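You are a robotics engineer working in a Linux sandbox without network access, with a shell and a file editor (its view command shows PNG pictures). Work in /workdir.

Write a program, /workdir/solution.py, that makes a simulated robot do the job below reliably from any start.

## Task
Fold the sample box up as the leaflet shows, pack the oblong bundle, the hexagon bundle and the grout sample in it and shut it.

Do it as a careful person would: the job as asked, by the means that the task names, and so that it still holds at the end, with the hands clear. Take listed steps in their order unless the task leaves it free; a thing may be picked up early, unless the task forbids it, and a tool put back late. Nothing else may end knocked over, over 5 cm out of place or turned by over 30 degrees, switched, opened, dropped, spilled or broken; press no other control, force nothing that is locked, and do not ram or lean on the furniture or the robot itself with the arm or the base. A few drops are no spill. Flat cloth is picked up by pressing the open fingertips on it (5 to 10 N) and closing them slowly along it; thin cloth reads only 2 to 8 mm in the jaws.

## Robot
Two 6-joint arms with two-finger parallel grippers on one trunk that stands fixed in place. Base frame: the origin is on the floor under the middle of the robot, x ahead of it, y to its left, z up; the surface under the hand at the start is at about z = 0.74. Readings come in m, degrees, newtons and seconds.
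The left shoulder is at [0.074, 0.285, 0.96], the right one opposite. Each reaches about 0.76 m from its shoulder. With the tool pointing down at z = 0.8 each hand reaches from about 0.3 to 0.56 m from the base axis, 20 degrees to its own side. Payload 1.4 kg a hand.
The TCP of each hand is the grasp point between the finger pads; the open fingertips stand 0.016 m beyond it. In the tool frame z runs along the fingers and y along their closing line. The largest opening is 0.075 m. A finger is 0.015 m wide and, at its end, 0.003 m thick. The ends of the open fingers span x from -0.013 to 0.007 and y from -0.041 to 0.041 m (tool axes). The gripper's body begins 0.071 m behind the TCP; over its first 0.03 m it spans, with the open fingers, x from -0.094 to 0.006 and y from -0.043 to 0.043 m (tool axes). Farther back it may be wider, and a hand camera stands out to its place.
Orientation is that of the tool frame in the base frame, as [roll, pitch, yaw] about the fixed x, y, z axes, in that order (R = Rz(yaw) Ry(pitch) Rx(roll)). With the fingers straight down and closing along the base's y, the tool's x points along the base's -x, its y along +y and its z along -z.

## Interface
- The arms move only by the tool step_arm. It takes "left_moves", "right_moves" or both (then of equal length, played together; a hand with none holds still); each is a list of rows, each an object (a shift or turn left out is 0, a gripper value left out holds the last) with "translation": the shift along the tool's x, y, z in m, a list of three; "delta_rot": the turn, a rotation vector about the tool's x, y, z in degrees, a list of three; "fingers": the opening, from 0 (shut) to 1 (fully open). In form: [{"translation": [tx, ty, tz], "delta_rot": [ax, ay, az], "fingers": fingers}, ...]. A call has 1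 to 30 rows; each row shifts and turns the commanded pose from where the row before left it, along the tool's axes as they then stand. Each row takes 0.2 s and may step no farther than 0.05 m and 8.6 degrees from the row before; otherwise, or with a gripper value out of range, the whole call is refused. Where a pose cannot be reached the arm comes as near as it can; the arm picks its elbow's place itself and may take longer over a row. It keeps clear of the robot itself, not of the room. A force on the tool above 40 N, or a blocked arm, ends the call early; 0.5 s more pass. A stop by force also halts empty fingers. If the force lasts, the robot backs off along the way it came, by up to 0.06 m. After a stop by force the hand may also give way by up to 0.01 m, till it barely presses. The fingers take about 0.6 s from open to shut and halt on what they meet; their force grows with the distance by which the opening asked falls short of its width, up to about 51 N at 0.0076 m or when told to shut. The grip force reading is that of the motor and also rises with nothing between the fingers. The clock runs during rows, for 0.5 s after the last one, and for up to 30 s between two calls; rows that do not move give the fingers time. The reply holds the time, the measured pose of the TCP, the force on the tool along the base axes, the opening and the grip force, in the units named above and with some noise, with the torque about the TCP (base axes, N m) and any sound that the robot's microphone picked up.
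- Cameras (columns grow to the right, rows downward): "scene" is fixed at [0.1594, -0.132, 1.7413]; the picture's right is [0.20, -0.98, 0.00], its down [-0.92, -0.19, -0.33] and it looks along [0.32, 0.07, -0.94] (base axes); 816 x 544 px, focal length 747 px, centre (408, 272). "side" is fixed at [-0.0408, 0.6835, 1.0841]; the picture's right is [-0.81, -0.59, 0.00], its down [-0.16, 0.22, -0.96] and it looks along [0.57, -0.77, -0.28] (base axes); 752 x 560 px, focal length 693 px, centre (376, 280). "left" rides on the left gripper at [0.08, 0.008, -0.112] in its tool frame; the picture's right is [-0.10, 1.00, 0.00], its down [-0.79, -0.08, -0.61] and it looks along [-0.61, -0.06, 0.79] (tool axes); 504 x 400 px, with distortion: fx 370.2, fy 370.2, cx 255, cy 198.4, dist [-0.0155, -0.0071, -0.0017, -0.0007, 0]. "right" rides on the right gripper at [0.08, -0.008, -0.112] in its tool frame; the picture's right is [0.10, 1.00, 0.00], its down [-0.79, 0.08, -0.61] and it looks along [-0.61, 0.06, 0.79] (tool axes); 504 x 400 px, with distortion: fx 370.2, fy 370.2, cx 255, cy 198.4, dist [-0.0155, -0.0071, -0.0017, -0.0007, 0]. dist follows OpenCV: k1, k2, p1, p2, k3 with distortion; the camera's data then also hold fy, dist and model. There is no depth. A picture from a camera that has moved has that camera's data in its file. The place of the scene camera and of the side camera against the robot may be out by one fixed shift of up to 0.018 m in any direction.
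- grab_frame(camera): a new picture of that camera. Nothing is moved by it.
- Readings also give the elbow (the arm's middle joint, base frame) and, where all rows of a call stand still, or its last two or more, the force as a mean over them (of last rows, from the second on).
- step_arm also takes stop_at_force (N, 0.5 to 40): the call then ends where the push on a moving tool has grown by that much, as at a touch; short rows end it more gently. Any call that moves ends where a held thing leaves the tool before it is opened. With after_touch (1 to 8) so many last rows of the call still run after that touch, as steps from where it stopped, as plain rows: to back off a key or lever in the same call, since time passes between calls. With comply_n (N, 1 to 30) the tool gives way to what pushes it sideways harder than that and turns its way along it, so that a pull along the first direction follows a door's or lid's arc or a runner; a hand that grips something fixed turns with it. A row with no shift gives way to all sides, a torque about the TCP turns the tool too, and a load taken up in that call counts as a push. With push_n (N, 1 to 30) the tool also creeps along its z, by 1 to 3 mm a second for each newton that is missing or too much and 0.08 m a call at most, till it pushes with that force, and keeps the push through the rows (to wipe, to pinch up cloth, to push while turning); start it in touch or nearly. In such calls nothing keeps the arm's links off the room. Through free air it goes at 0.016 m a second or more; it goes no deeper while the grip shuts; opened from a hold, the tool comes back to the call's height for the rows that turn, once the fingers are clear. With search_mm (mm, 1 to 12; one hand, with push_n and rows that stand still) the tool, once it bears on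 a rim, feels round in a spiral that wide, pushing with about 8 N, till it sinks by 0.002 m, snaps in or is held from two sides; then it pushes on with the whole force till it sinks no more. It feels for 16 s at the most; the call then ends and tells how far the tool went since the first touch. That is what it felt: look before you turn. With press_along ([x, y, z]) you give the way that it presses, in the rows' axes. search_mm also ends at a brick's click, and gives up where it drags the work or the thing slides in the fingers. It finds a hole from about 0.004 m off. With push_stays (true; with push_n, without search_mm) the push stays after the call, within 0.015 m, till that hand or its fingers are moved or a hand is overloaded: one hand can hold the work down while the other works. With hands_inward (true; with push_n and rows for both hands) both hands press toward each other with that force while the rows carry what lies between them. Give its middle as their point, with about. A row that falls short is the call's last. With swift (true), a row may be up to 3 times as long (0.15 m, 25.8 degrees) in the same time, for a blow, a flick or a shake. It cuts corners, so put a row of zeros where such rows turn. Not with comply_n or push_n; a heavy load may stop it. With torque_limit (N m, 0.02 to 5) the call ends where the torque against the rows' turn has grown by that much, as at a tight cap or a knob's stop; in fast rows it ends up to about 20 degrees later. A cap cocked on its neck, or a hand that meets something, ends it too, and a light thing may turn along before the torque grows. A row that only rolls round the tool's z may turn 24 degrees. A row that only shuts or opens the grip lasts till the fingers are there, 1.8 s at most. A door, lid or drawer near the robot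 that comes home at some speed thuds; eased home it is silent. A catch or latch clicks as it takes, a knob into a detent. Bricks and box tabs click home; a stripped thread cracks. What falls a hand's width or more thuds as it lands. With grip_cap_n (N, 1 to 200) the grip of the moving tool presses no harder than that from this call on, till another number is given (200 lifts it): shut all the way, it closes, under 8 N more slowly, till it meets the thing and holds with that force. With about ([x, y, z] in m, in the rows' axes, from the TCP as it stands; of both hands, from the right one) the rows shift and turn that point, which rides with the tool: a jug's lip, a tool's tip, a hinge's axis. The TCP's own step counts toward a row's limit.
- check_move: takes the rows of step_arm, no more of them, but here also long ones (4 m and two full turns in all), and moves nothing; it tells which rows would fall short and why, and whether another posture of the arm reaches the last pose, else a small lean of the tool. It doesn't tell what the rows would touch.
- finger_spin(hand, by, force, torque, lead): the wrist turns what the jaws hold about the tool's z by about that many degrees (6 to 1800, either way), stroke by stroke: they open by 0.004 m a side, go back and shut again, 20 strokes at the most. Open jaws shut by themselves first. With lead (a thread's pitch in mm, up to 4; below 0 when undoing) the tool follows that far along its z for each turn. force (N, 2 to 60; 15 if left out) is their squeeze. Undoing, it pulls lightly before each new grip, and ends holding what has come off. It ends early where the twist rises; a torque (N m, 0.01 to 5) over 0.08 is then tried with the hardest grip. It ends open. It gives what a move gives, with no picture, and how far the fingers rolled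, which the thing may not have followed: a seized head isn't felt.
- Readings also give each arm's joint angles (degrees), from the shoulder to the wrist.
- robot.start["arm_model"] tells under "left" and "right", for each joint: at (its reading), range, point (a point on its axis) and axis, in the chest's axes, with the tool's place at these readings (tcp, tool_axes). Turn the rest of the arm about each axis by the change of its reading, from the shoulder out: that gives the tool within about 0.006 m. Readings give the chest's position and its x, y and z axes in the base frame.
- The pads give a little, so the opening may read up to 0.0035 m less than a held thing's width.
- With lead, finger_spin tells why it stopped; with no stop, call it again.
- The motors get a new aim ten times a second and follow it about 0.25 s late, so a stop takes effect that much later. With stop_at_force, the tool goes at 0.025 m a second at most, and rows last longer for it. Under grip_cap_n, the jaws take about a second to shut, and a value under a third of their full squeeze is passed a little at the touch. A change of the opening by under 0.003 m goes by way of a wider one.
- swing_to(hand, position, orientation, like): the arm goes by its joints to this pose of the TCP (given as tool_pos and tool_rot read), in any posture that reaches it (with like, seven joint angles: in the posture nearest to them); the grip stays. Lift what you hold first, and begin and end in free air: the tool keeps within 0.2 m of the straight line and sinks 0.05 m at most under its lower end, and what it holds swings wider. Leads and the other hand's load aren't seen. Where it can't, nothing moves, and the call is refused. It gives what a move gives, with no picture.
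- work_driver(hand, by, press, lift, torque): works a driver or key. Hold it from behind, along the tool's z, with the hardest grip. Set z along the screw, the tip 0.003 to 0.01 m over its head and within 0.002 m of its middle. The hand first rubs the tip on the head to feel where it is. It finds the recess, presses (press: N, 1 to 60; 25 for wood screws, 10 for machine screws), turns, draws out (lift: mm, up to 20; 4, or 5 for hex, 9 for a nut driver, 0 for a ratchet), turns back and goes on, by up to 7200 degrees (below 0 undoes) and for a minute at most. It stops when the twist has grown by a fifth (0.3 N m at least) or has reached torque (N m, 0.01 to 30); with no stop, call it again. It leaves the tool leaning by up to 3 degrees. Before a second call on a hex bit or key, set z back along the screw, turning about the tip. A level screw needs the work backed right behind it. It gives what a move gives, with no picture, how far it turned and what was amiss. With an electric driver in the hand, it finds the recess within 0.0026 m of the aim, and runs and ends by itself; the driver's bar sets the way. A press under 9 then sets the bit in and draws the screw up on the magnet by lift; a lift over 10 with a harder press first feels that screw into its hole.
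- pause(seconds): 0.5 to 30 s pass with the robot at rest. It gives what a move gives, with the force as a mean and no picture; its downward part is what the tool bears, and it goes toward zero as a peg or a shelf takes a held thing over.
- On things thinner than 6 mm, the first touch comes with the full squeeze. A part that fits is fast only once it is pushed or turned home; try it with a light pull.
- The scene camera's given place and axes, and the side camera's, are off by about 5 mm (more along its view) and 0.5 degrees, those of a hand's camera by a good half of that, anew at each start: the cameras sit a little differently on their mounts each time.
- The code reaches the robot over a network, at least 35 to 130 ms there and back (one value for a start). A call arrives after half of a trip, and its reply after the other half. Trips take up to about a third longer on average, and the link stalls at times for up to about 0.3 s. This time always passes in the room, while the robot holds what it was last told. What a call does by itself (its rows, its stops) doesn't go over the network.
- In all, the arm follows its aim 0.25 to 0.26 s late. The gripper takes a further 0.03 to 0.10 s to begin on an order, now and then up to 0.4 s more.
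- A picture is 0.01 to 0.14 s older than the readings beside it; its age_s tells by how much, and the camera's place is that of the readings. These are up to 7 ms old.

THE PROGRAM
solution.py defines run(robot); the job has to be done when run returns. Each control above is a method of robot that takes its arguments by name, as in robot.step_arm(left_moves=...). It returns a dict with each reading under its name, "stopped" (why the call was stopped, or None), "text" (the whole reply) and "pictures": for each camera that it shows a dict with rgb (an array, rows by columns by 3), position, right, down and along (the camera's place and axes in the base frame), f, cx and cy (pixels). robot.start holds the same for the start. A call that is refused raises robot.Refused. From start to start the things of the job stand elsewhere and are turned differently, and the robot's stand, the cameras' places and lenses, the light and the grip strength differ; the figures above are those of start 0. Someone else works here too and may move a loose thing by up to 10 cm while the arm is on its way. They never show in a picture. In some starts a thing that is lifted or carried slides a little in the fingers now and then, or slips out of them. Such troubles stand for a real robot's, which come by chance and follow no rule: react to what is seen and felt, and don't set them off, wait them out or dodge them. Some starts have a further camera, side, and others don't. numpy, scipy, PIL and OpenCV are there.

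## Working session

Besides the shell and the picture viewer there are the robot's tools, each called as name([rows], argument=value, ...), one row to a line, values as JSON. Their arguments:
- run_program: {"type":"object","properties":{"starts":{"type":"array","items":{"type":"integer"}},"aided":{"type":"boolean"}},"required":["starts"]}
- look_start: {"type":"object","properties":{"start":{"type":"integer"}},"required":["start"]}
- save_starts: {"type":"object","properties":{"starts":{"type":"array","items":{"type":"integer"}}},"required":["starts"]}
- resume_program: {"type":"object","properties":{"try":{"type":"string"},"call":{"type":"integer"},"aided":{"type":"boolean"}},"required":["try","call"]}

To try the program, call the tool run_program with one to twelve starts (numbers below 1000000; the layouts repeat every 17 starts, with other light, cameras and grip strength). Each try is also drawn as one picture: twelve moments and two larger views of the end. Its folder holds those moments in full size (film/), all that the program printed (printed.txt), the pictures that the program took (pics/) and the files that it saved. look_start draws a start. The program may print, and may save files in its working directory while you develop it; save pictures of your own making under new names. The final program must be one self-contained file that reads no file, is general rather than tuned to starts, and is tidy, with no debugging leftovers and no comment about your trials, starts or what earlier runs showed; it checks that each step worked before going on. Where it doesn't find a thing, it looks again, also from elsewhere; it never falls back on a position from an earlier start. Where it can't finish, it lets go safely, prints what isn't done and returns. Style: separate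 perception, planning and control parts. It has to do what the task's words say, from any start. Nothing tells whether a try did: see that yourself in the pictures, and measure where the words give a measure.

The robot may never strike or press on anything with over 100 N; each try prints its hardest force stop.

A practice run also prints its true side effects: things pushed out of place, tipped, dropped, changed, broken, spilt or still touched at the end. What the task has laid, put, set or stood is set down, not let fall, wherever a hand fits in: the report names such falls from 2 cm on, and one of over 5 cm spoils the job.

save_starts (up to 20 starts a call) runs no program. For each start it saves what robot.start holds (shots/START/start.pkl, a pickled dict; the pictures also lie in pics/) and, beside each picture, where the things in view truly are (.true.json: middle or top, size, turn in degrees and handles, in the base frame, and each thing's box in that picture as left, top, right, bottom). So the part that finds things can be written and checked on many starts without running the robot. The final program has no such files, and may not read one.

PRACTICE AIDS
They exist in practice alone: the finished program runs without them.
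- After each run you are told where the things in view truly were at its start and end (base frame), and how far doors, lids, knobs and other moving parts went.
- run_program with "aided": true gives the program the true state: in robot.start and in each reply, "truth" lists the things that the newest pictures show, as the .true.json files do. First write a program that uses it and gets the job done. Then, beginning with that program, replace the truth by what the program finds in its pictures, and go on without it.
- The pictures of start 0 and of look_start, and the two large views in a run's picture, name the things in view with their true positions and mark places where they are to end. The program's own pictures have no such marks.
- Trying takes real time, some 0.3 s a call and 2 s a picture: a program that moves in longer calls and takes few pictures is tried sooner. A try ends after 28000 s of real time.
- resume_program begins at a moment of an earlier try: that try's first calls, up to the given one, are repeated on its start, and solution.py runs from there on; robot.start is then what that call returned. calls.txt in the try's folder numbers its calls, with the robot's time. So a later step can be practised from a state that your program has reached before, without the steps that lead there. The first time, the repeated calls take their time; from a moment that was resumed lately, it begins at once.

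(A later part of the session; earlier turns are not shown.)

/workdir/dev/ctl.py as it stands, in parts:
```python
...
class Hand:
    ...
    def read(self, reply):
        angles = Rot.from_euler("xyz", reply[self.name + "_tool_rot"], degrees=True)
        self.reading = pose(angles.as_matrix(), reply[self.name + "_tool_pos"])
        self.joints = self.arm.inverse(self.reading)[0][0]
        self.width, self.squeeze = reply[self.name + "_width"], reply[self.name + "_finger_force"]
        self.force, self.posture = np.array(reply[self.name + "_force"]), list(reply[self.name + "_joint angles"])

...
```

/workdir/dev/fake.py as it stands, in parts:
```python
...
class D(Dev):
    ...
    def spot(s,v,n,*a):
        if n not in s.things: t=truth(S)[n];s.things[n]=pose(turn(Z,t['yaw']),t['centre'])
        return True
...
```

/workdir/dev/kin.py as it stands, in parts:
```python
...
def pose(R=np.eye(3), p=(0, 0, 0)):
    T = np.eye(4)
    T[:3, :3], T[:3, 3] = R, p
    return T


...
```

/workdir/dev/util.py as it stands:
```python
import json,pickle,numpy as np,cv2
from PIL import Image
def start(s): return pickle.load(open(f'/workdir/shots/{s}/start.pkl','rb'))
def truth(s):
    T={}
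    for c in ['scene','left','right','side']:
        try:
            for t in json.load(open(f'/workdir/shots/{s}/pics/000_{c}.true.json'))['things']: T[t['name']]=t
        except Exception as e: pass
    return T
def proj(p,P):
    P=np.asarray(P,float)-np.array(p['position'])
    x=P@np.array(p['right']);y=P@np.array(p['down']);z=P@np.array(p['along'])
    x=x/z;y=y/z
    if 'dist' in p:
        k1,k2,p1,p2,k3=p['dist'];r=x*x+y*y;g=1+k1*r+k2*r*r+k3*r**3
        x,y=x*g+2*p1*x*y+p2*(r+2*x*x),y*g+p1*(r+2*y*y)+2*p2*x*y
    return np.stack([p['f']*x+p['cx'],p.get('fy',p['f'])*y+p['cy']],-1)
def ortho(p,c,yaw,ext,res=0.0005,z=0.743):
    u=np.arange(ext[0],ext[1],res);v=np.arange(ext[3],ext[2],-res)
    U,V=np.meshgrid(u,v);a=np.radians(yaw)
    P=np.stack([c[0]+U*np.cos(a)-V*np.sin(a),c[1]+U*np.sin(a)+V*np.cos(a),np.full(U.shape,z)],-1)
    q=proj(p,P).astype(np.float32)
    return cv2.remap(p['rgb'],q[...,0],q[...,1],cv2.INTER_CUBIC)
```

```bash
cd /workdir/dev; cat track.py; cat see.py
```

```text
# ----------------------------------------------------------------------------- perception: keeping track of the box

class Evidence:
    """What a view says about the box's shape: where it shows card, where something else, and where lines."""

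    def __init__(self, belief, view):
        self.view, self.shrink = view, 2
        self.kind, self.table = (cv2.resize(np.float32(image), None, fx=1 / self.shrink, fy=1 / self.shrink, interpolation=cv2.INTER_AREA)
                                 for image in (view.kind, view.table))
        self.lines = cv2.GaussianBlur(np.clip(view.lines / 0.035 - 0.8, -0.5, 1) * (view.lines > 0), (0, 0), 1.2)
        scale = view.f * 0.001 / np.linalg.norm(belief.camera(view)[:3, 3] - belief.box()[:3, 3])
        self.area = (self.shrink / scale) ** 2

    def masks(self, camera, frames, moving):
        """The box's silhouette for each of many sets of frames, between which only some panels differ."""
        corners = [self.view.project(camera, ring @ frame[:, :3, :3].transpose(0, 2, 1) + frame[:, None, :3, 3])
                   for ring, frame in zip(EDGES.corners, frames)]
        corners = [(np.int32(16 * ((pixels + 0.5) / self.shrink - 0.5)), depth.max(1) > 0.03) for pixels, depth in corners]

        def draw(mask, panels, k):
            for pixels, ahead in (corners[i] for i in np.flatnonzero(panels)):
                if ahead[k]:
                    cv2.fillConvexPoly(mask, cv2.convexHull(pixels[k]), 1, shift=4)
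            return mask

        still = draw(np.zeros(self.kind.shape, np.uint8), ~moving, 0)
        return (draw(still.copy(), moving, k) for k in range(frames.shape[1]))

    def misfit(self, belief):
        """The area (square mm) in which the box is expected and something else is seen."""
        mask, = self.masks(belief.camera(self.view), belief.frames(belief.mean[None]), EDGES.family(()))
        return self.area * (cv2.erode(mask, np.ones((3, 3))) * self.table).sum()

    def scores(self, camera, frames, moving, lines=True):
        """How well each of many shapes fits, roughly as log odds."""
        scores = np.array([cv2.mean(self.kind, mask)[0] * cv2.countNonZero(mask) for mask in self.masks(camera, frames, moving)])
        scores *= self.area / 130
        if lines:
            index = np.flatnonzero(EDGES.free & moving[EDGES.panel])[::2]
            F = frames[EDGES.panel[index]]
            points = (F[..., :3, :] @ np.column_stack([at_height(EDGES.point[index], CARD / 2), np.ones(len(index))])[:, None, :, None])
            points = points[..., 0].transpose(1, 0, 2)
            pixels, depth = self.view.project(camera, points)
            found = self.view.sample(self.lines, pixels, 0) * (depth > 0.03) * (points[..., 2] > TABLE + 0.009)
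            some = np.abs(found).max(0) > 0
            share = EDGES.first_hits(frames, camera[:3, 3], points[:, some], EDGES.panel[index][some], (CARD / 2,))[1]
            scores += 0.5 * (found[:, some] * (share > 0.99)).sum(1)
        return scores


def doubt(off, spread):
    """Log odds against being so far off what was expected; surprises do happen."""
    return 2.5 * np.log1p((off / spread) ** 2 / 4)


def scan_creases(belief, sights, creases):
    """Turn these creases, one at a time and with their neighbours, to where the box fits all views best."""
    cameras, x = [belief.camera(sight.view) for sight in sights], belief.mean.copy()
    at = {crease: belief.part[crease].start for crease in creases}
    index, spreads = list(at.values()), {}
    prior = np.sqrt(np.diag(belief.cov))[index]
    ways = [{crease: 1} for crease in creases] + [{PANELS[c][0]: k, c: -1} for c in creases if c in CHAINED and PANELS[c][0] in creases for k in (0.25, 0.5)]
    for round_ in range(3):
        before = x.copy()
        for way in ways:
            lead, size = max(way, key=lambda name: abs(way[name])), 1.2 if {"back", "lid"} & set(way) else 2.5
            reach = np.arange(1, 9) * size
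            steps = np.r_[0, reach, -reach] if round_ or len(way) > 1 else np.r_[0, reach, -reach, np.arange(-60, 150, 1.6 * size) - x[at[lead]]]
            trials = np.tile(x, (len(steps), 1))
            for name, share in way.items():
                trials[:, at[name]] += share * steps
            frames = belief.frames(trials)
            scores = sum(sight.scores(camera, frames, EDGES.family(way)) for sight, camera in zip(sights, cameras))
            scores -= doubt((trials - belief.mean)[:, index], prior).sum(1) + 1e3 * ~possible(belief, trials, frames)
            x = trials[scores.argmax()]
            if len(way) == 1:
                odds = np.exp(scores - scores.max())
                spreads[lead] = np.sqrt(odds @ (steps - steps[scores.argmax()]) ** 2 / odds.sum())
        if np.abs(x - before).max() < 2:
            break
    for crease, old in zip(creases, prior):
        if spreads[crease] < 0.6 * min(old, 11) or abs(x[at[crease]] - belief.angle(crease)) > old:
            belief.reset(crease, x[at[crease]], max(spreads[crease], SURE))


def possible(belief, trials, frames):
    """Which shapes keep above the table."""
    heights = [(ring @ frame[:, 2, :3].T + frame[:, 2, 3]).min(0) for ring, frame in zip(EDGES.corners, frames)]
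    low = np.min(heights, 0)
    return low > min(low[0], TABLE) - 0.004


def search_box(belief, sights):
    """Find the box anew, within a hand's length of where it was."""
    cameras, random = [belief.camera(sight.view) for sight in sights], np.random.default_rng(0)
    best, part, everything = belief.mean[None], belief.part["box"], ~EDGES.family(())
    for count, spread in ((300, 1), (150, 0.35), (100, 0.12), (60, 0.05), (60, 0.025)):
        trials = best[np.arange(count) % len(best)]
        trials[len(best):, part] += spread * random.normal(size=(count - len(best), 3)) * [55, 55, 16]
        frames = belief.frames(trials)
        scores = sum(sight.scores(camera, frames, everything, False) for sight, camera in zip(sights, cameras))
        best = trials[np.argsort(-scores)[:4]]
    belief.reset("box", best[0, part], [6, 6, 2])


SURE, CHAINED = 2.5, ("top", "inner", "lid", "flap")


def follow_box(belief, views):
    """Update the belief from views taken together. Tells whether the box, as now believed, agrees with them."""
    sights = [Evidence(belief, view) for view in views]
    for crease in belief.springy():
        belief.loosen(crease, 0.5 * (belief.spread(crease) < 2))
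    prior = belief.mean.copy(), belief.cov.copy()

    def fit(search):
        belief.mean, belief.cov = prior[0].copy(), prior[1].copy()
        if search:
            belief.loosen("box", [6, 6, 2])
            for crease in belief.springy():
                belief.loosen(crease, 4)
        if search > 1:
            search_box(belief, sights)
        unsure, cov = belief.unsure(SURE + 0.4), belief.cov.copy()
        if unsure:
            for view in views:
                fit_box(belief, view, unsure, 25)
            belief.cov = cov
            scan_creases(belief, sights, unsure)
        borne, belied = np.transpose([fit_box(belief, view, belief.unsure(6)) for view in views])
        amiss = max(np.max(belied / (borne + 40)) / 0.2, max(sight.misfit(belief) for sight in sights) / MISFIT)
        return borne.sum() - belied.sum() - 20 * search, amiss, belief.mean, belief.cov, (borne, belied)

    fits = [fit(0)]
    while len(fits) < 3 and max(fits, key=lambda fit: fit[0])[1] > 1:
        fits.append(fit(len(fits)))
    _, amiss, belief.mean, belief.cov, seen = max(fits, key=lambda fit: fit[0])
    TRACE(amiss, seen, len(fits))
    return amiss > 1


MISFIT = 700


# ----------------------------------------------------------------------------- perception

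TABLE = 0.74


class View:
    """One picture with its camera's data. 'tint' is log(red/blue): high on card, low on the table."""

    def __init__(self, name, picture, joints=None, cast=0.0):
        self.name, self.joints, self.rgb = name, joints, picture["rgb"]
        axes = np.array([picture[k] for k in ("right", "down", "along")], float).T
        self.given = pose(Rot.from_matrix(axes).as_matrix(), picture["position"])
        self.f, self.centre = picture["f"], np.array([picture["cx"], picture["cy"]]) - 0.5
        self.focal = np.array([self.f, picture.get("fy", self.f)])
        self.dist = np.array(picture.get("dist", np.zeros(5)), float)
        self.size = np.array(self.rgb.shape[1::-1])
        smooth = cv2.GaussianBlur(self.rgb.astype(np.float32), (0, 0), 0.7)
        self.warmth = smooth[..., 0] - smooth[..., 2]
        self.tint = np.log(smooth[..., 0] + 12) - np.log(smooth[..., 2] + 12) - cast
        self.light = np.log(smooth.mean(2) + 12)
        self.green = np.log(smooth[..., 1] + 12) - np.log(smooth[..., 0] + 12) / 2 - np.log(smooth[..., 2] + 12) / 2
        self.card = cv2.morphologyEx(np.uint8(self.tint > 0.2), cv2.MORPH_CLOSE, np.ones((5, 5))) > 0
        self.lines, self.table = self.find_lines(), (self.tint < -0.15) & ~self.card
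        self.kind = np.float32(self.card) - self.table

    def leave_out(self, camera, arms, things):
        """Given what may stand before the box, 'kind' is 1 on card, -1 where the box is surely not, and else 0."""
        arms, things = self.covered(camera, arms), self.covered(camera, things)
        blue = ~self.card & ~things & (self.tint < -0.28)
        self.table = blue & ~arms
        self.kind = np.float32(self.card) - (blue & (self.light > 4.2) | ~self.card & ~things & ~arms & ((self.light > 4.0) | (self.tint < -0.15)))

    def covered(self, camera, balls):
        pixels, depth = self.project(camera, balls[:, :3])
        mask = np.zeros(self.card.shape, np.uint8)
        for centre, far, radius in zip(pixels, depth, balls[:, 3]):
            if far > 0.02:
                cv2.circle(mask, tuple(centre.astype(int).tolist()), int(self.f * (1.2 * radius + 0.006 * far) / far) + 2, 1, -1)
        return cv2.morphologyEx(mask, cv2.MORPH_CLOSE, np.ones((17, 17))) > 0

    def find_lines(self):
        """How sharply the card's brightness changes: high along cut edges and where one panel stands before another."""
        red, inner = np.log(self.rgb[..., 0] + np.float32(25)), cv2.erode(np.float32(self.card), np.ones((3, 3)))
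        blur = lambda image, by: cv2.GaussianBlur(image * inner, (0, 0), by) / (cv2.GaussianBlur(inner, (0, 0), by) + 1e-3)
        size = 1.0 if self.name in HANDS else 0.7
        return blur(np.abs(blur(red, 0.7 * size) - blur(red, 2.2 * size)), 1.6 * size) * inner

    def cast(self):
        """The camera's colour cast: how far card and table together lie off their usual tints."""
        lit = self.tint[self.light > 4.3]
        usual = [np.median(part) - tint for part, tint in ((lit[lit > 0.24], 0.4), (lit[lit < -0.22], -0.41))
                 if len(part) > 3000]
        return float(np.mean(usual)) if usual else 0.0

    def project(self, camera, points):
        local = (np.asarray(points, float) - camera[:3, 3]) @ camera[:3, :3]
        xy = np.clip(local[..., :2] / np.maximum(local[..., 2:], 1e-3), -1.5, 1.5)
        x, y = xy[..., 0], xy[..., 1]
        k1, k2, p1, p2, k3 = self.dist
        r = x * x + y * y
        gain = 1 + r * (k1 + r * (k2 + r * k3))
        bent = np.stack([x * gain + 2 * p1 * x * y + p2 * (r + 2 * x * x),
                         y * gain + p1 * (r + 2 * y * y) + 2 * p2 * x * y], -1)
        return bent * self.focal + self.centre, local[..., 2]

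    def rays(self, camera, pixels):
        K = np.array([[self.focal[0], 0, self.centre[0]], [0, self.focal[1], self.centre[1]], [0, 0, 1]])
        xy = cv2.undistortPoints(np.asarray(pixels, float).reshape(-1, 1, 2), K, self.dist).reshape(-1, 2)
        return np.column_stack([xy, np.ones(len(xy))]) @ camera[:3, :3].T

    def holds(self, pixels, border=3):
        return ((pixels > border) & (pixels < self.size - 1 - border)).all(-1)

    @staticmethod
    def sample(image, pixels, outside=np.nan):
        pixels = np.asarray(pixels, np.float32)
        return cv2.remap(image, pixels[..., 0], pixels[..., 1], cv2.INTER_LINEAR,
                         borderMode=cv2.BORDER_CONSTANT, borderValue=outside)


class Edges:
    """Points along all the edges of the blank's panels."""

    def __init__(self, spacing=0.004):
        self.names = list(PANELS)
        rings = [(i, PANELS[n][3]) for i, n in enumerate(self.names)] + [(0, s[::-1]) for s in SLOTS]
        rows = []
        for panel, ring in rings:
            for a, b in zip(ring, np.roll(ring, -1, 0)):
                count = int(np.linalg.norm(b - a) / spacing)
                t = unit(b - a + 1e-12)
                rows += [(panel, *(a + (b - a) * (i + 0.5) / count), t[1], -t[0]) for i in range(count)]
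        rows = np.array(rows)
        self.panel, self.point, self.out = rows[:, 0].astype(int), rows[:, 1:3], rows[:, 3:5]
        self.hulls = []
        for name in self.names:
            hull = cv2.convexHull(np.float32(PANELS[name][3]))[:, 0].astype(float)
            normal = unit(np.roll(hull, -1, 0) - hull)[:, ::-1] * [1, -1]
            self.hulls.append((normal, (normal * hull).sum(1)))
        beyond = self.point + 0.0007 * self.out
        self.free = ~np.any([self.inside(i, beyond) & (self.panel != i) for i in range(len(self.names))], 0)
        self.corners = [np.vstack([at_height(PANELS[name][3], z) for z in (0, CARD)]) for name in self.names]
        self.carried_by = {}
        for crease in CREASES:
            family = {crease}
            for name, (parent, *_) in PANELS.items():
                if parent in family:
                    family.add(name)
            self.carried_by[crease] = np.array([n in family for n in self.names])

    def inside(self, panel, points, margin=0.0):
        normal, offset = self.hulls[panel]
        return (normal @ points.reshape(-1, 2).T - offset[:, None]).max(0).reshape(points.shape[:-1]) < margin

    def first_hits(self, frames, eye, targets, skip, faces=(0.0, CARD)):
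        """For rays from the eye through the targets: the first panel met (or -1) and at what share of the way."""
        share, which = np.full(targets.shape[:-1], np.inf), np.full(targets.shape[:-1], -1)
        for i, frame in enumerate(frames):
            e, d = (eye - frame[..., None, :3, 3]) @ frame[..., :3, :3], (targets - eye) @ frame[..., :3, :3]
            for z in faces:
                s = (z - e[..., 2]) / np.where(np.abs(d[..., 2]) < 1e-9, 1e-9, d[..., 2])
                hit = (s > 0) & (s < share) & (skip != i) & self.inside(i, e[..., :2] + s[..., None] * d[..., :2])
                share[hit], which[hit] = s[hit], i
        return which, share

    def family(self, creases):
        """Which panels these creases carry."""
        return np.any([np.zeros(len(self.names), bool)] + [self.carried_by[crease] for crease in creases], 0)


EDGES = Edges()


class Belief:
    """Gaussian estimate (mm, degrees) of the box's place, its creases and the errors of arms and cameras."""

    PLAY = np.array([0.4, 0.3, 0.5, 0.7, 0.9, 0.7])

    def __init__(self, arms, mounts):
        self.arms, self.mounts, self.locked = arms, mounts, set()
        spreads = {"box": [300, 300, 90]}
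        spreads.update({crease: [0.2] for crease in CREASES})
        spreads.update({camera: [12, 12, 12, 0.6, 0.6, 0.6] for camera in ("scene", "side")})
        for hand in HANDS:
            spreads.update({hand + " offset": [1.5, 2, 2, 3.5, 3.5, 4], hand + " play": self.PLAY,
                            hand + " mount": [1.7, 1.7, 1.7, 0.3, 0.3, 0.3]})
        self.part, count = {}, 0
        for name, spread in spreads.items():
            self.part[name] = slice(count, count + len(spread))
            count += len(spread)
        self.mean = np.zeros(count)
        self.cov = np.diag(np.concatenate(list(spreads.values())) ** 2.0)
        for hand in HANDS:
            along = np.r_[3.6 * mounts[hand][:3, 2], 0, 0, 0]
            self.cov[self.part[hand + " mount"], self.part[hand + " mount"]] += np.outer(along, along)

    def get(self, name, x=None):
        return (self.mean if x is None else x)[..., self.part[name]]

    def spread(self, name):
        return np.sqrt(np.diag(self.cov)[self.part[name]])

    def reset(self, name, value, spread):
        s = self.part[name]
        self.mean[s], self.cov[s, :], self.cov[:, s] = value, 0, 0
        self.cov[s, s] = np.diag(np.broadcast_to(spread, s.stop - s.start) ** 2.0)

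    def loosen(self, name, spread):
        s = self.part[name]
        self.cov[s, s] += np.diag(np.broadcast_to(spread, s.stop - s.start) ** 2.0)

    def arm_moved(self, hand, kept):
        s = self.part[hand + " play"]
        self.mean[s] *= kept
        self.cov[s, :] *= kept
        self.cov[:, s] *= kept
        self.loosen(hand + " play", self.PLAY * np.sqrt(1 - kept ** 2))

    def box(self, x=None):
        place = self.get("box", x)
        return shifted(hinged("floor", place[..., 2]), place * [0.001, 0.001, 0] + TABLE * Z)

    def angle(self, crease):
        return float(self.get(crease)[0])

    def angles(self):
        return {crease: self.angle(crease) for crease in CREASES}

    def shape(self):
        """The panels' corners in the box frame."""
        return [apply(frame, ring) for frame, ring in zip(panel_frames(self.angles()).values(), EDGES.corners)]

    def springy(self):
        """The creases that have been bent and are not locked."""
        return [crease for crease in CREASES if abs(self.angle(crease)) > 1 and crease not in self.locked]

    def unsure(self, spread):
        return [crease for crease in CREASES if self.spread(crease) > spread]

    def frames(self, x=None):
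        """The panels' frames in the base frame, for one estimate or many."""
        angles = {crease: self.get(crease, x)[..., 0] for crease in CREASES}
        return np.array(list(panel_frames(angles, self.box(x)).values()))

    def joint_error(self, hand, x=None):
        return self.get(hand + " offset", x) + self.get(hand + " play", x)

    def camera(self, view, x=None):
        if view.name not in HANDS:
            fix = self.get(view.name, x)
            return pose(cv2.Rodrigues(np.radians(fix[3:]))[0] @ view.given[:3, :3], view.given[:3, 3] + fix[:3] / 1000)
        return self.arms[view.name].forward(view.joints + self.joint_error(view.name, x)) @ self.mount(view.name, x)

    def mount(self, hand, x=None):
        fix, given = self.get(hand + " mount", x), self.mounts[hand]
        return pose(cv2.Rodrigues(np.radians(fix[3:]))[0] @ given[:3, :3], given[:3, 3] + fix[:3] / 1000)

    def slopes(self, view, x, points, pulls, panels):
        """How each residual changes with the estimate, given how it changes ('pulls') as its point moves."""
        J = np.zeros((len(points), len(x)))
        moment = np.cross(points, pulls)

        def spin(origin, axes):
            return np.radians(moment @ axes.T + pulls @ np.cross(origin, axes).T)

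        if panels is not None:
            frames = self.frames(x)
            hinges = np.array([[[*point, CARD / 2, 1], [*axis, 0]] @ frame[:3].T for frame, (_, point, axis, _) in zip(frames, PANELS.values())])
            turning = spin(hinges[:, 0], hinges[:, 1])
            J[:, self.part["box"]] = np.column_stack([pulls[:, :2] / 1000, turning[:, 0]])
            for k, crease in enumerate(CREASES, 1):
                J[:, self.part[crease].start] = turning[:, k] * EDGES.carried_by[crease][panels]
        eye = self.camera(view, x)[:3, 3]
        if view.name in HANDS:
            arm, joints = self.arms[view.name], view.joints + self.joint_error(view.name, x)
            J[:, self.part[view.name + " offset"]] = J[:, self.part[view.name + " play"]] = -spin(*arm.axes(joints))
            axes = arm.forward(joints)[:3, :3].T
            J[:, self.part[view.name + " mount"]] = -np.column_stack([pulls @ axes.T / 1000, spin(eye, axes)])
        else:
            J[:, self.part[view.name]] = -np.column_stack([pulls / 1000, spin(eye, np.eye(3))])
        return J

    def solve(self, x, J, residual, weight):
        """One Gauss-Newton step from x against the prior; gives the new estimate and its covariance."""
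        prior = np.linalg.inv(self.cov)
        cov = np.linalg.inv(prior + (J.T * weight) @ J)
        return x - cov @ (prior @ (x - self.mean) + J.T @ (weight * residual)), (cov + cov.T) / 2

    def surprise(self, x):
        return float((x - self.mean) @ np.linalg.solve(self.cov, x - self.mean))


class Outline:
    """The edges of these panels that a view should show, for one estimate: rims against the table, lines on card."""

    def __init__(self, belief, view, x, panels):
        camera, frames = belief.camera(view, x), belief.frames(x)
        eye, F = camera[:3, 3], frames[EDGES.panel]
        local = np.einsum("nji,nj->ni", F[:, :3, :3], eye - F[:, :3, 3])
        cut_seen = ((local[:, :2] - EDGES.point) * EDGES.out).sum(1) > 0
        height = np.where(cut_seen == (local[:, 2] > CARD / 2), 0.0, CARD)
        carry = lambda v: np.einsum("nij,nj->ni", F[:, :3, :3], v)
        points = carry(at_height(EDGES.point, height)) + F[:, :3, 3]
        along = carry(at_height(EDGES.out[:, ::-1] * [-1, 1], 0))
        across = unit(np.cross(along, points - eye))
        middle = carry(at_height(EDGES.point - 0.002 * EDGES.out, CARD / 2)) + F[:, :3, 3]
        across *= np.sign(((points - middle) * across).sum(1))[:, None]
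        pixels, depth = view.project(camera, points)
        step = view.project(camera, points + 0.001 * along)[0] - pixels
        keep = view.holds(pixels, -30) & (depth > 0.03) & (np.linalg.norm(step, axis=1) > 0.3 * view.f * 0.001 / depth)
        index = np.flatnonzero(keep & panels[EDGES.panel])
        beside = np.maximum([[0.0003], [0.0025], [0.008]], [[0], [3], [7]] * depth[index] / view.f)
        behind, share = EDGES.first_hits(frames, eye, points[index] + beside[..., None] * across[index], EDGES.panel[index])
        rim, line = behind[1] < 0, (behind[1] >= 0) & EDGES.free[index] & (points[index, 2] > TABLE + 0.012)
        shown = (share[0] > 1 - 0.002 / depth[index]) & (rim | line)
        index, self.rim, self.line = index[shown], rim[shown], line[shown]
        self.bare = self.rim & (behind[2, shown] < 0) & (EDGES.panel[index] > 0)
        self.points, self.pixels, self.panel = points[index], pixels[index], EDGES.panel[index]
        self.scale = view.f * 0.001 / depth[index]
        normal = unit(step[index][:, ::-1] * [1, -1])
        moved = view.project(camera, self.points + 0.001 * across[index])[0] - self.pixels
        self.normal = normal * np.sign((moved * normal).sum(1))[:, None]
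        self.pulls = across[index] * np.abs((moved * normal).sum(1))[:, None] * 1000
        self.band = np.abs((F[index, :3, 2] * self.pulls).sum(1)) * CARD * cut_seen[index]
        self.weight = np.minimum(1, np.linalg.norm(step[index], axis=1) * 0.8)


def find_edges(view, outline, reach):
    """Along each edge point's normal, the offset (px) to the nearest step from card to ground, or to the nearest line."""
    s = np.arange(-reach - 3, reach + 3.01, 0.5)
    across = outline.pixels[:, None] + outline.normal[:, None] * (s - (outline.band * outline.line / 2)[:, None])[..., None]
    warmth, kind, lines = (view.sample(image, across) for image in (view.warmth, view.kind, view.lines))
    drop = np.where((kind[:, :-12] > 0.5) & (kind[:, 12:] < -0.5), warmth[:, 5:-7] - warmth[:, 7:-5], 0)
    ridge = np.where((lines[:, :-12] > 0) & (lines[:, 12:] > 0), 100 * lines[:, 6:-6], 0)
    return best_peaks(np.nan_to_num(drop * outline.rim[:, None] + ridge * outline.line[:, None]), s[6:-6], reach, 3.5)


def best_peaks(strength, s, reach, least):
    peak = np.zeros(strength.shape, bool)
    peak[:, 1:-1] = (strength[:, 1:-1] >= strength[:, :-2]) & (strength[:, 1:-1] > strength[:, 2:])
    score = strength * (peak & (strength > least) & (np.abs(s) <= reach)) * np.exp(-(s / reach) ** 2)
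    i, k = np.arange(len(score)), np.clip(score.argmax(1), 1, len(s) - 2)
    a, b, c = strength[i, k - 1], strength[i, k], strength[i, k + 1]
    offset = s[k] + np.clip((a - c) / np.minimum(a - 2 * b + c, -1e-6), -1, 1) * (s[1] - s[0]) / 2
    return offset, score[i, k] > 0


def refine(belief, view, x, panels, reaches=(13, 7, 4, 3)):
    """Pull the box's edges onto the picture's, searching ever nearer.
    Gives the estimate, its covariance, and how many edge points the picture bears out and belies."""
    for reach in reaches:
        outline = Outline(belief, view, x, panels)
        if len(outline.points) < 5:
            return x, belief.cov, 0.0, 0.0
        J = belief.slopes(view, x, outline.points, outline.pulls, outline.panel)
        offset, found = find_edges(view, outline, reach)
        noise = (1.2 + 0.5 * outline.scale + 0.25 * reach) * (1 + outline.line * (0.6 + reach / 10))
        left, weight = offset, found * outline.weight / noise ** 2
        for width in (0.6 * reach, 0.3 * reach, 0.2 * reach)[:2 if reach > 15 else 3]:
            new, cov = belief.solve(x, J, -offset, weight / (1 + (left / np.maximum(width, 0.7 + outline.line)) ** 2))
            left = offset - J @ (new - x)
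        x = new
    margin = (2.5 + outline.scale)[:, None, None] * [[-1], [1]] * outline.normal[:, None]
    inner, outer = view.sample(view.kind, outline.pixels[:, None] + margin, 0).T
    borne = found * (np.abs(left) < 1.0 + outline.line) / (1 + outline.line)
    belied = outline.bare & ~found & (inner * outer > 0.5)
    return x, cov, float(borne @ outline.weight), float(belied @ outline.weight)


def rough_guesses(belief, view, panels, trials=1000):
    """Estimates drawn from the belief under which the box's outline best parts card from table."""
    outline = Outline(belief, view, belief.mean, panels)
    rim = np.flatnonzero(outline.rim)
    if len(rim) < 10:
        return []
    rim = rim[::max(1, len(rim) // 150)]
    points, camera = outline.points[rim], belief.camera(view)
    depth = (points - camera[:3, 3]) @ camera[:3, 2]
    flow = []
    for k in (0, 1):
        slope = (outline.pixels[rim, k] - view.centre[k]) / view.f
        pulls = view.f * (camera[:3, k] - slope[:, None] * camera[:3, 2]) / depth[:, None]
        flow.append(belief.slopes(view, belief.mean, points, pulls, outline.panel[rim]))
    root = np.linalg.cholesky(belief.cov)
    flow = (np.stack(flow, 1) @ root).reshape(-1, len(root))
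    unrest = np.sqrt((flow ** 2).sum() / len(rim))
    if unrest < 4:
        return []
    random, guesses = np.random.default_rng(0), np.zeros((1, len(root)))
    for shrink in (1.0, 0.4, 0.15):
        gap = max(2.0, 0.3 * unrest * shrink)
        blurred = cv2.GaussianBlur(view.kind, (0, 0), min(gap / 2, 5))
        draws = guesses[random.integers(len(guesses), size=trials)] + shrink * random.normal(size=(trials, len(root)))
        pixels = outline.pixels[rim] + (draws @ flow.T).reshape(trials, -1, 2)
        inner, outer = (view.sample(blurred, pixels + s * gap * outline.normal[rim], 0) for s in (-1, 1))
        guesses = draws[np.argsort(-np.minimum(inner, -outer).clip(0).sum(1))[:12]]
    apart = np.abs((guesses - guesses[0]) @ flow.T).mean(1) > 4
    return list(belief.mean + np.vstack([guesses[:1], guesses[apart][:1]]) @ root.T)


def fit_box(belief, view, unsure=(), least=12):
    """Update the belief from one view, leaving out what the unsure creases carry.
    Tells how many edge points the picture bears out and belies."""
    panels, merit = ~EDGES.family(unsure), lambda fit: fit[2] - 0.7 * fit[3] - 0.5 * belief.surprise(fit[0])
    fits = [refine(belief, view, belief.mean, panels)]
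    if fits[0][3] > 0.05 * fits[0][2] or fits[0][2] < 100:
        fits.append(refine(belief, view, belief.mean, panels, (36, 22, 13, 7, 4, 3)))
        fits += [refine(belief, view, x, panels) for x in rough_guesses(belief, view, panels)]
    best = max(fits, key=merit)
    if merit(best) > least:
        belief.mean, belief.cov = best[:2]
    return best[2:]


def fit_fingers(belief, view, width):
    """Find where a hand's camera truly sits from the outline of its open fingers."""
    hand, part = view.name, belief.part[view.name + " mount"]
    share = (np.arange(24)[:, None, None] + 0.5) / 24
    points = (FINGER[:-1] + share * np.diff(FINGER, axis=0))[:, [0, 1, 3, 4]].reshape(-1, 3) + [0, width / 2, 0]
    along = np.tile(unit(np.diff(FINGER, axis=0))[[0, 1, 3, 4]], (24, 1))
    points, along = (np.vstack([v, v * [1, -1, 1]]) for v in (points, along))
    mirror = np.repeat([-1, 1], len(points) // 2)[:, None]
    brightness = np.exp(1.5 * view.light)

    def match(x):
        for reach in (10, 5, 2.5, 2.5):
            mount = belief.mount(hand, x)
            pixels = view.project(mount, points)[0]
            normal = mirror * unit(view.project(mount, points + 0.001 * along)[0] - pixels)[:, ::-1] * [1, -1]
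            s = np.arange(-reach - 2, reach + 2.01, 0.5)
            line = view.sample(brightness, pixels[:, None] + normal[:, None] * s[:, None], 0)
            rise = (line[:, 2:] - line[:, :-2]) / (line.max(1, keepdims=True) + 200)
            offset, found = best_peaks(rise, s[1:-1], reach, 0.08)
            J = np.zeros((len(points), len(x)))
            for k in range(part.start, part.stop):
                nudged = belief.mount(hand, x + 0.01 * (np.arange(len(x)) == k))
                J[:, k] = ((view.project(nudged, points)[0] - pixels) * normal).sum(1) / 0.01
            left = offset
            for _ in range(3):
                new, cov = belief.solve(x, J, -offset, found / (1 + (3 * left / reach) ** 2))
                left = offset - J @ (new - x)
            x = new
        return np.mean(found & (np.abs(left) < 0.7)), x, cov

    starts = np.tile(belief.mean, (9, 1))
    starts[:, part.start:part.start + 2] += [(a, b) for a in (0, -4, 4) for b in (0, -4, 4)]
    support, x, cov = max(map(match, starts), key=lambda fit: fit[0])
    if support > 0.6:
        belief.mean, belief.cov = x, cov
    return support
```

```bash
cd /workdir/dev; python3 - <<'E'
s=open('fake.py').read()
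s=s.replace("        if n not in s.things: t=truth","        if n not in s.things and len(a)==3: s.things[n]=pose(p=a[0])\n        if n not in s.things: t=truth")
open('fake.py','w').write(s)
E
time python3 fake.py 9 > /tmp/dry/out.txt 2>&1; tail -5 /tmp/dry/out.txt | cut -c1-200;grep -e DONE -e FAIL -e ': ' /tmp/dry/log.txt | grep -v CHECK | cut -c1-120 | tail -6
cat > lg.sh <<'E'
#!/bin/bash
# lg.sh run_start [width] : compact log
grep -v -e "\['hardest press" /workdir/runs/$1/log.txt | sed "s/, 'hardest press[^']*'//; s/array//g; s/\.\([] ]\)/\1/g; s/  */ /g; s/\[ /[/g; s/ \]/]/g; s/ tilt=/ t/g; s/ az=/ a/g; s/ x=/ x/g; s/ at=/ /g; s/ c=/ /g; s/miss=//g; s/ CHECK//; s/PLAN/P/; s/ LOOK/ L/; s/hand out of reach, approached as far as the arm can/OOR/; s/; the commanded pose is now the measured one//; s/ (the readings are from after the stop)//; s/the force on the tool passed its limit/FORCE/" | cut -c1-${2:-130}
E
cat > ls.sh <<'E'
#!/bin/bash
/workdir/dev/lg.sh $1 $2 | grep -v -e SPOT -e ' pinched' -e ' turned' -e '[0-9] back ' -e taken -e ' put ' -e 'P [0-9]* carry' -e ' L '
E
cat > ld.sh <<'E'
#!/bin/bash
# only outcomes and troubles
/workdir/dev/lg.sh $1 $2 | grep -v -e '^P ' -e '^ ' -e '^[0-9]* L ' | sed 's/^DONE the /+/; s/^DONE /+/; s/ t=.*//' | tr '\n' '|'; echo
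E
chmod +x *.sh
```

```text
DONE the back wall 470 t=773 cpu=118
DONE the back wall 506 t=818 cpu=124
DONE packing the oblong bundle 520 t=838 cpu=125
DONE packing the hexagon bundle 534 t=859 cpu=126
DONE packing the grout sample 562 t=898 cpu=129
DONE shutting the lid 628 t=994 cpu=135
real	1m44.989s
user	2m14.493s
sys	0m1.269s
```

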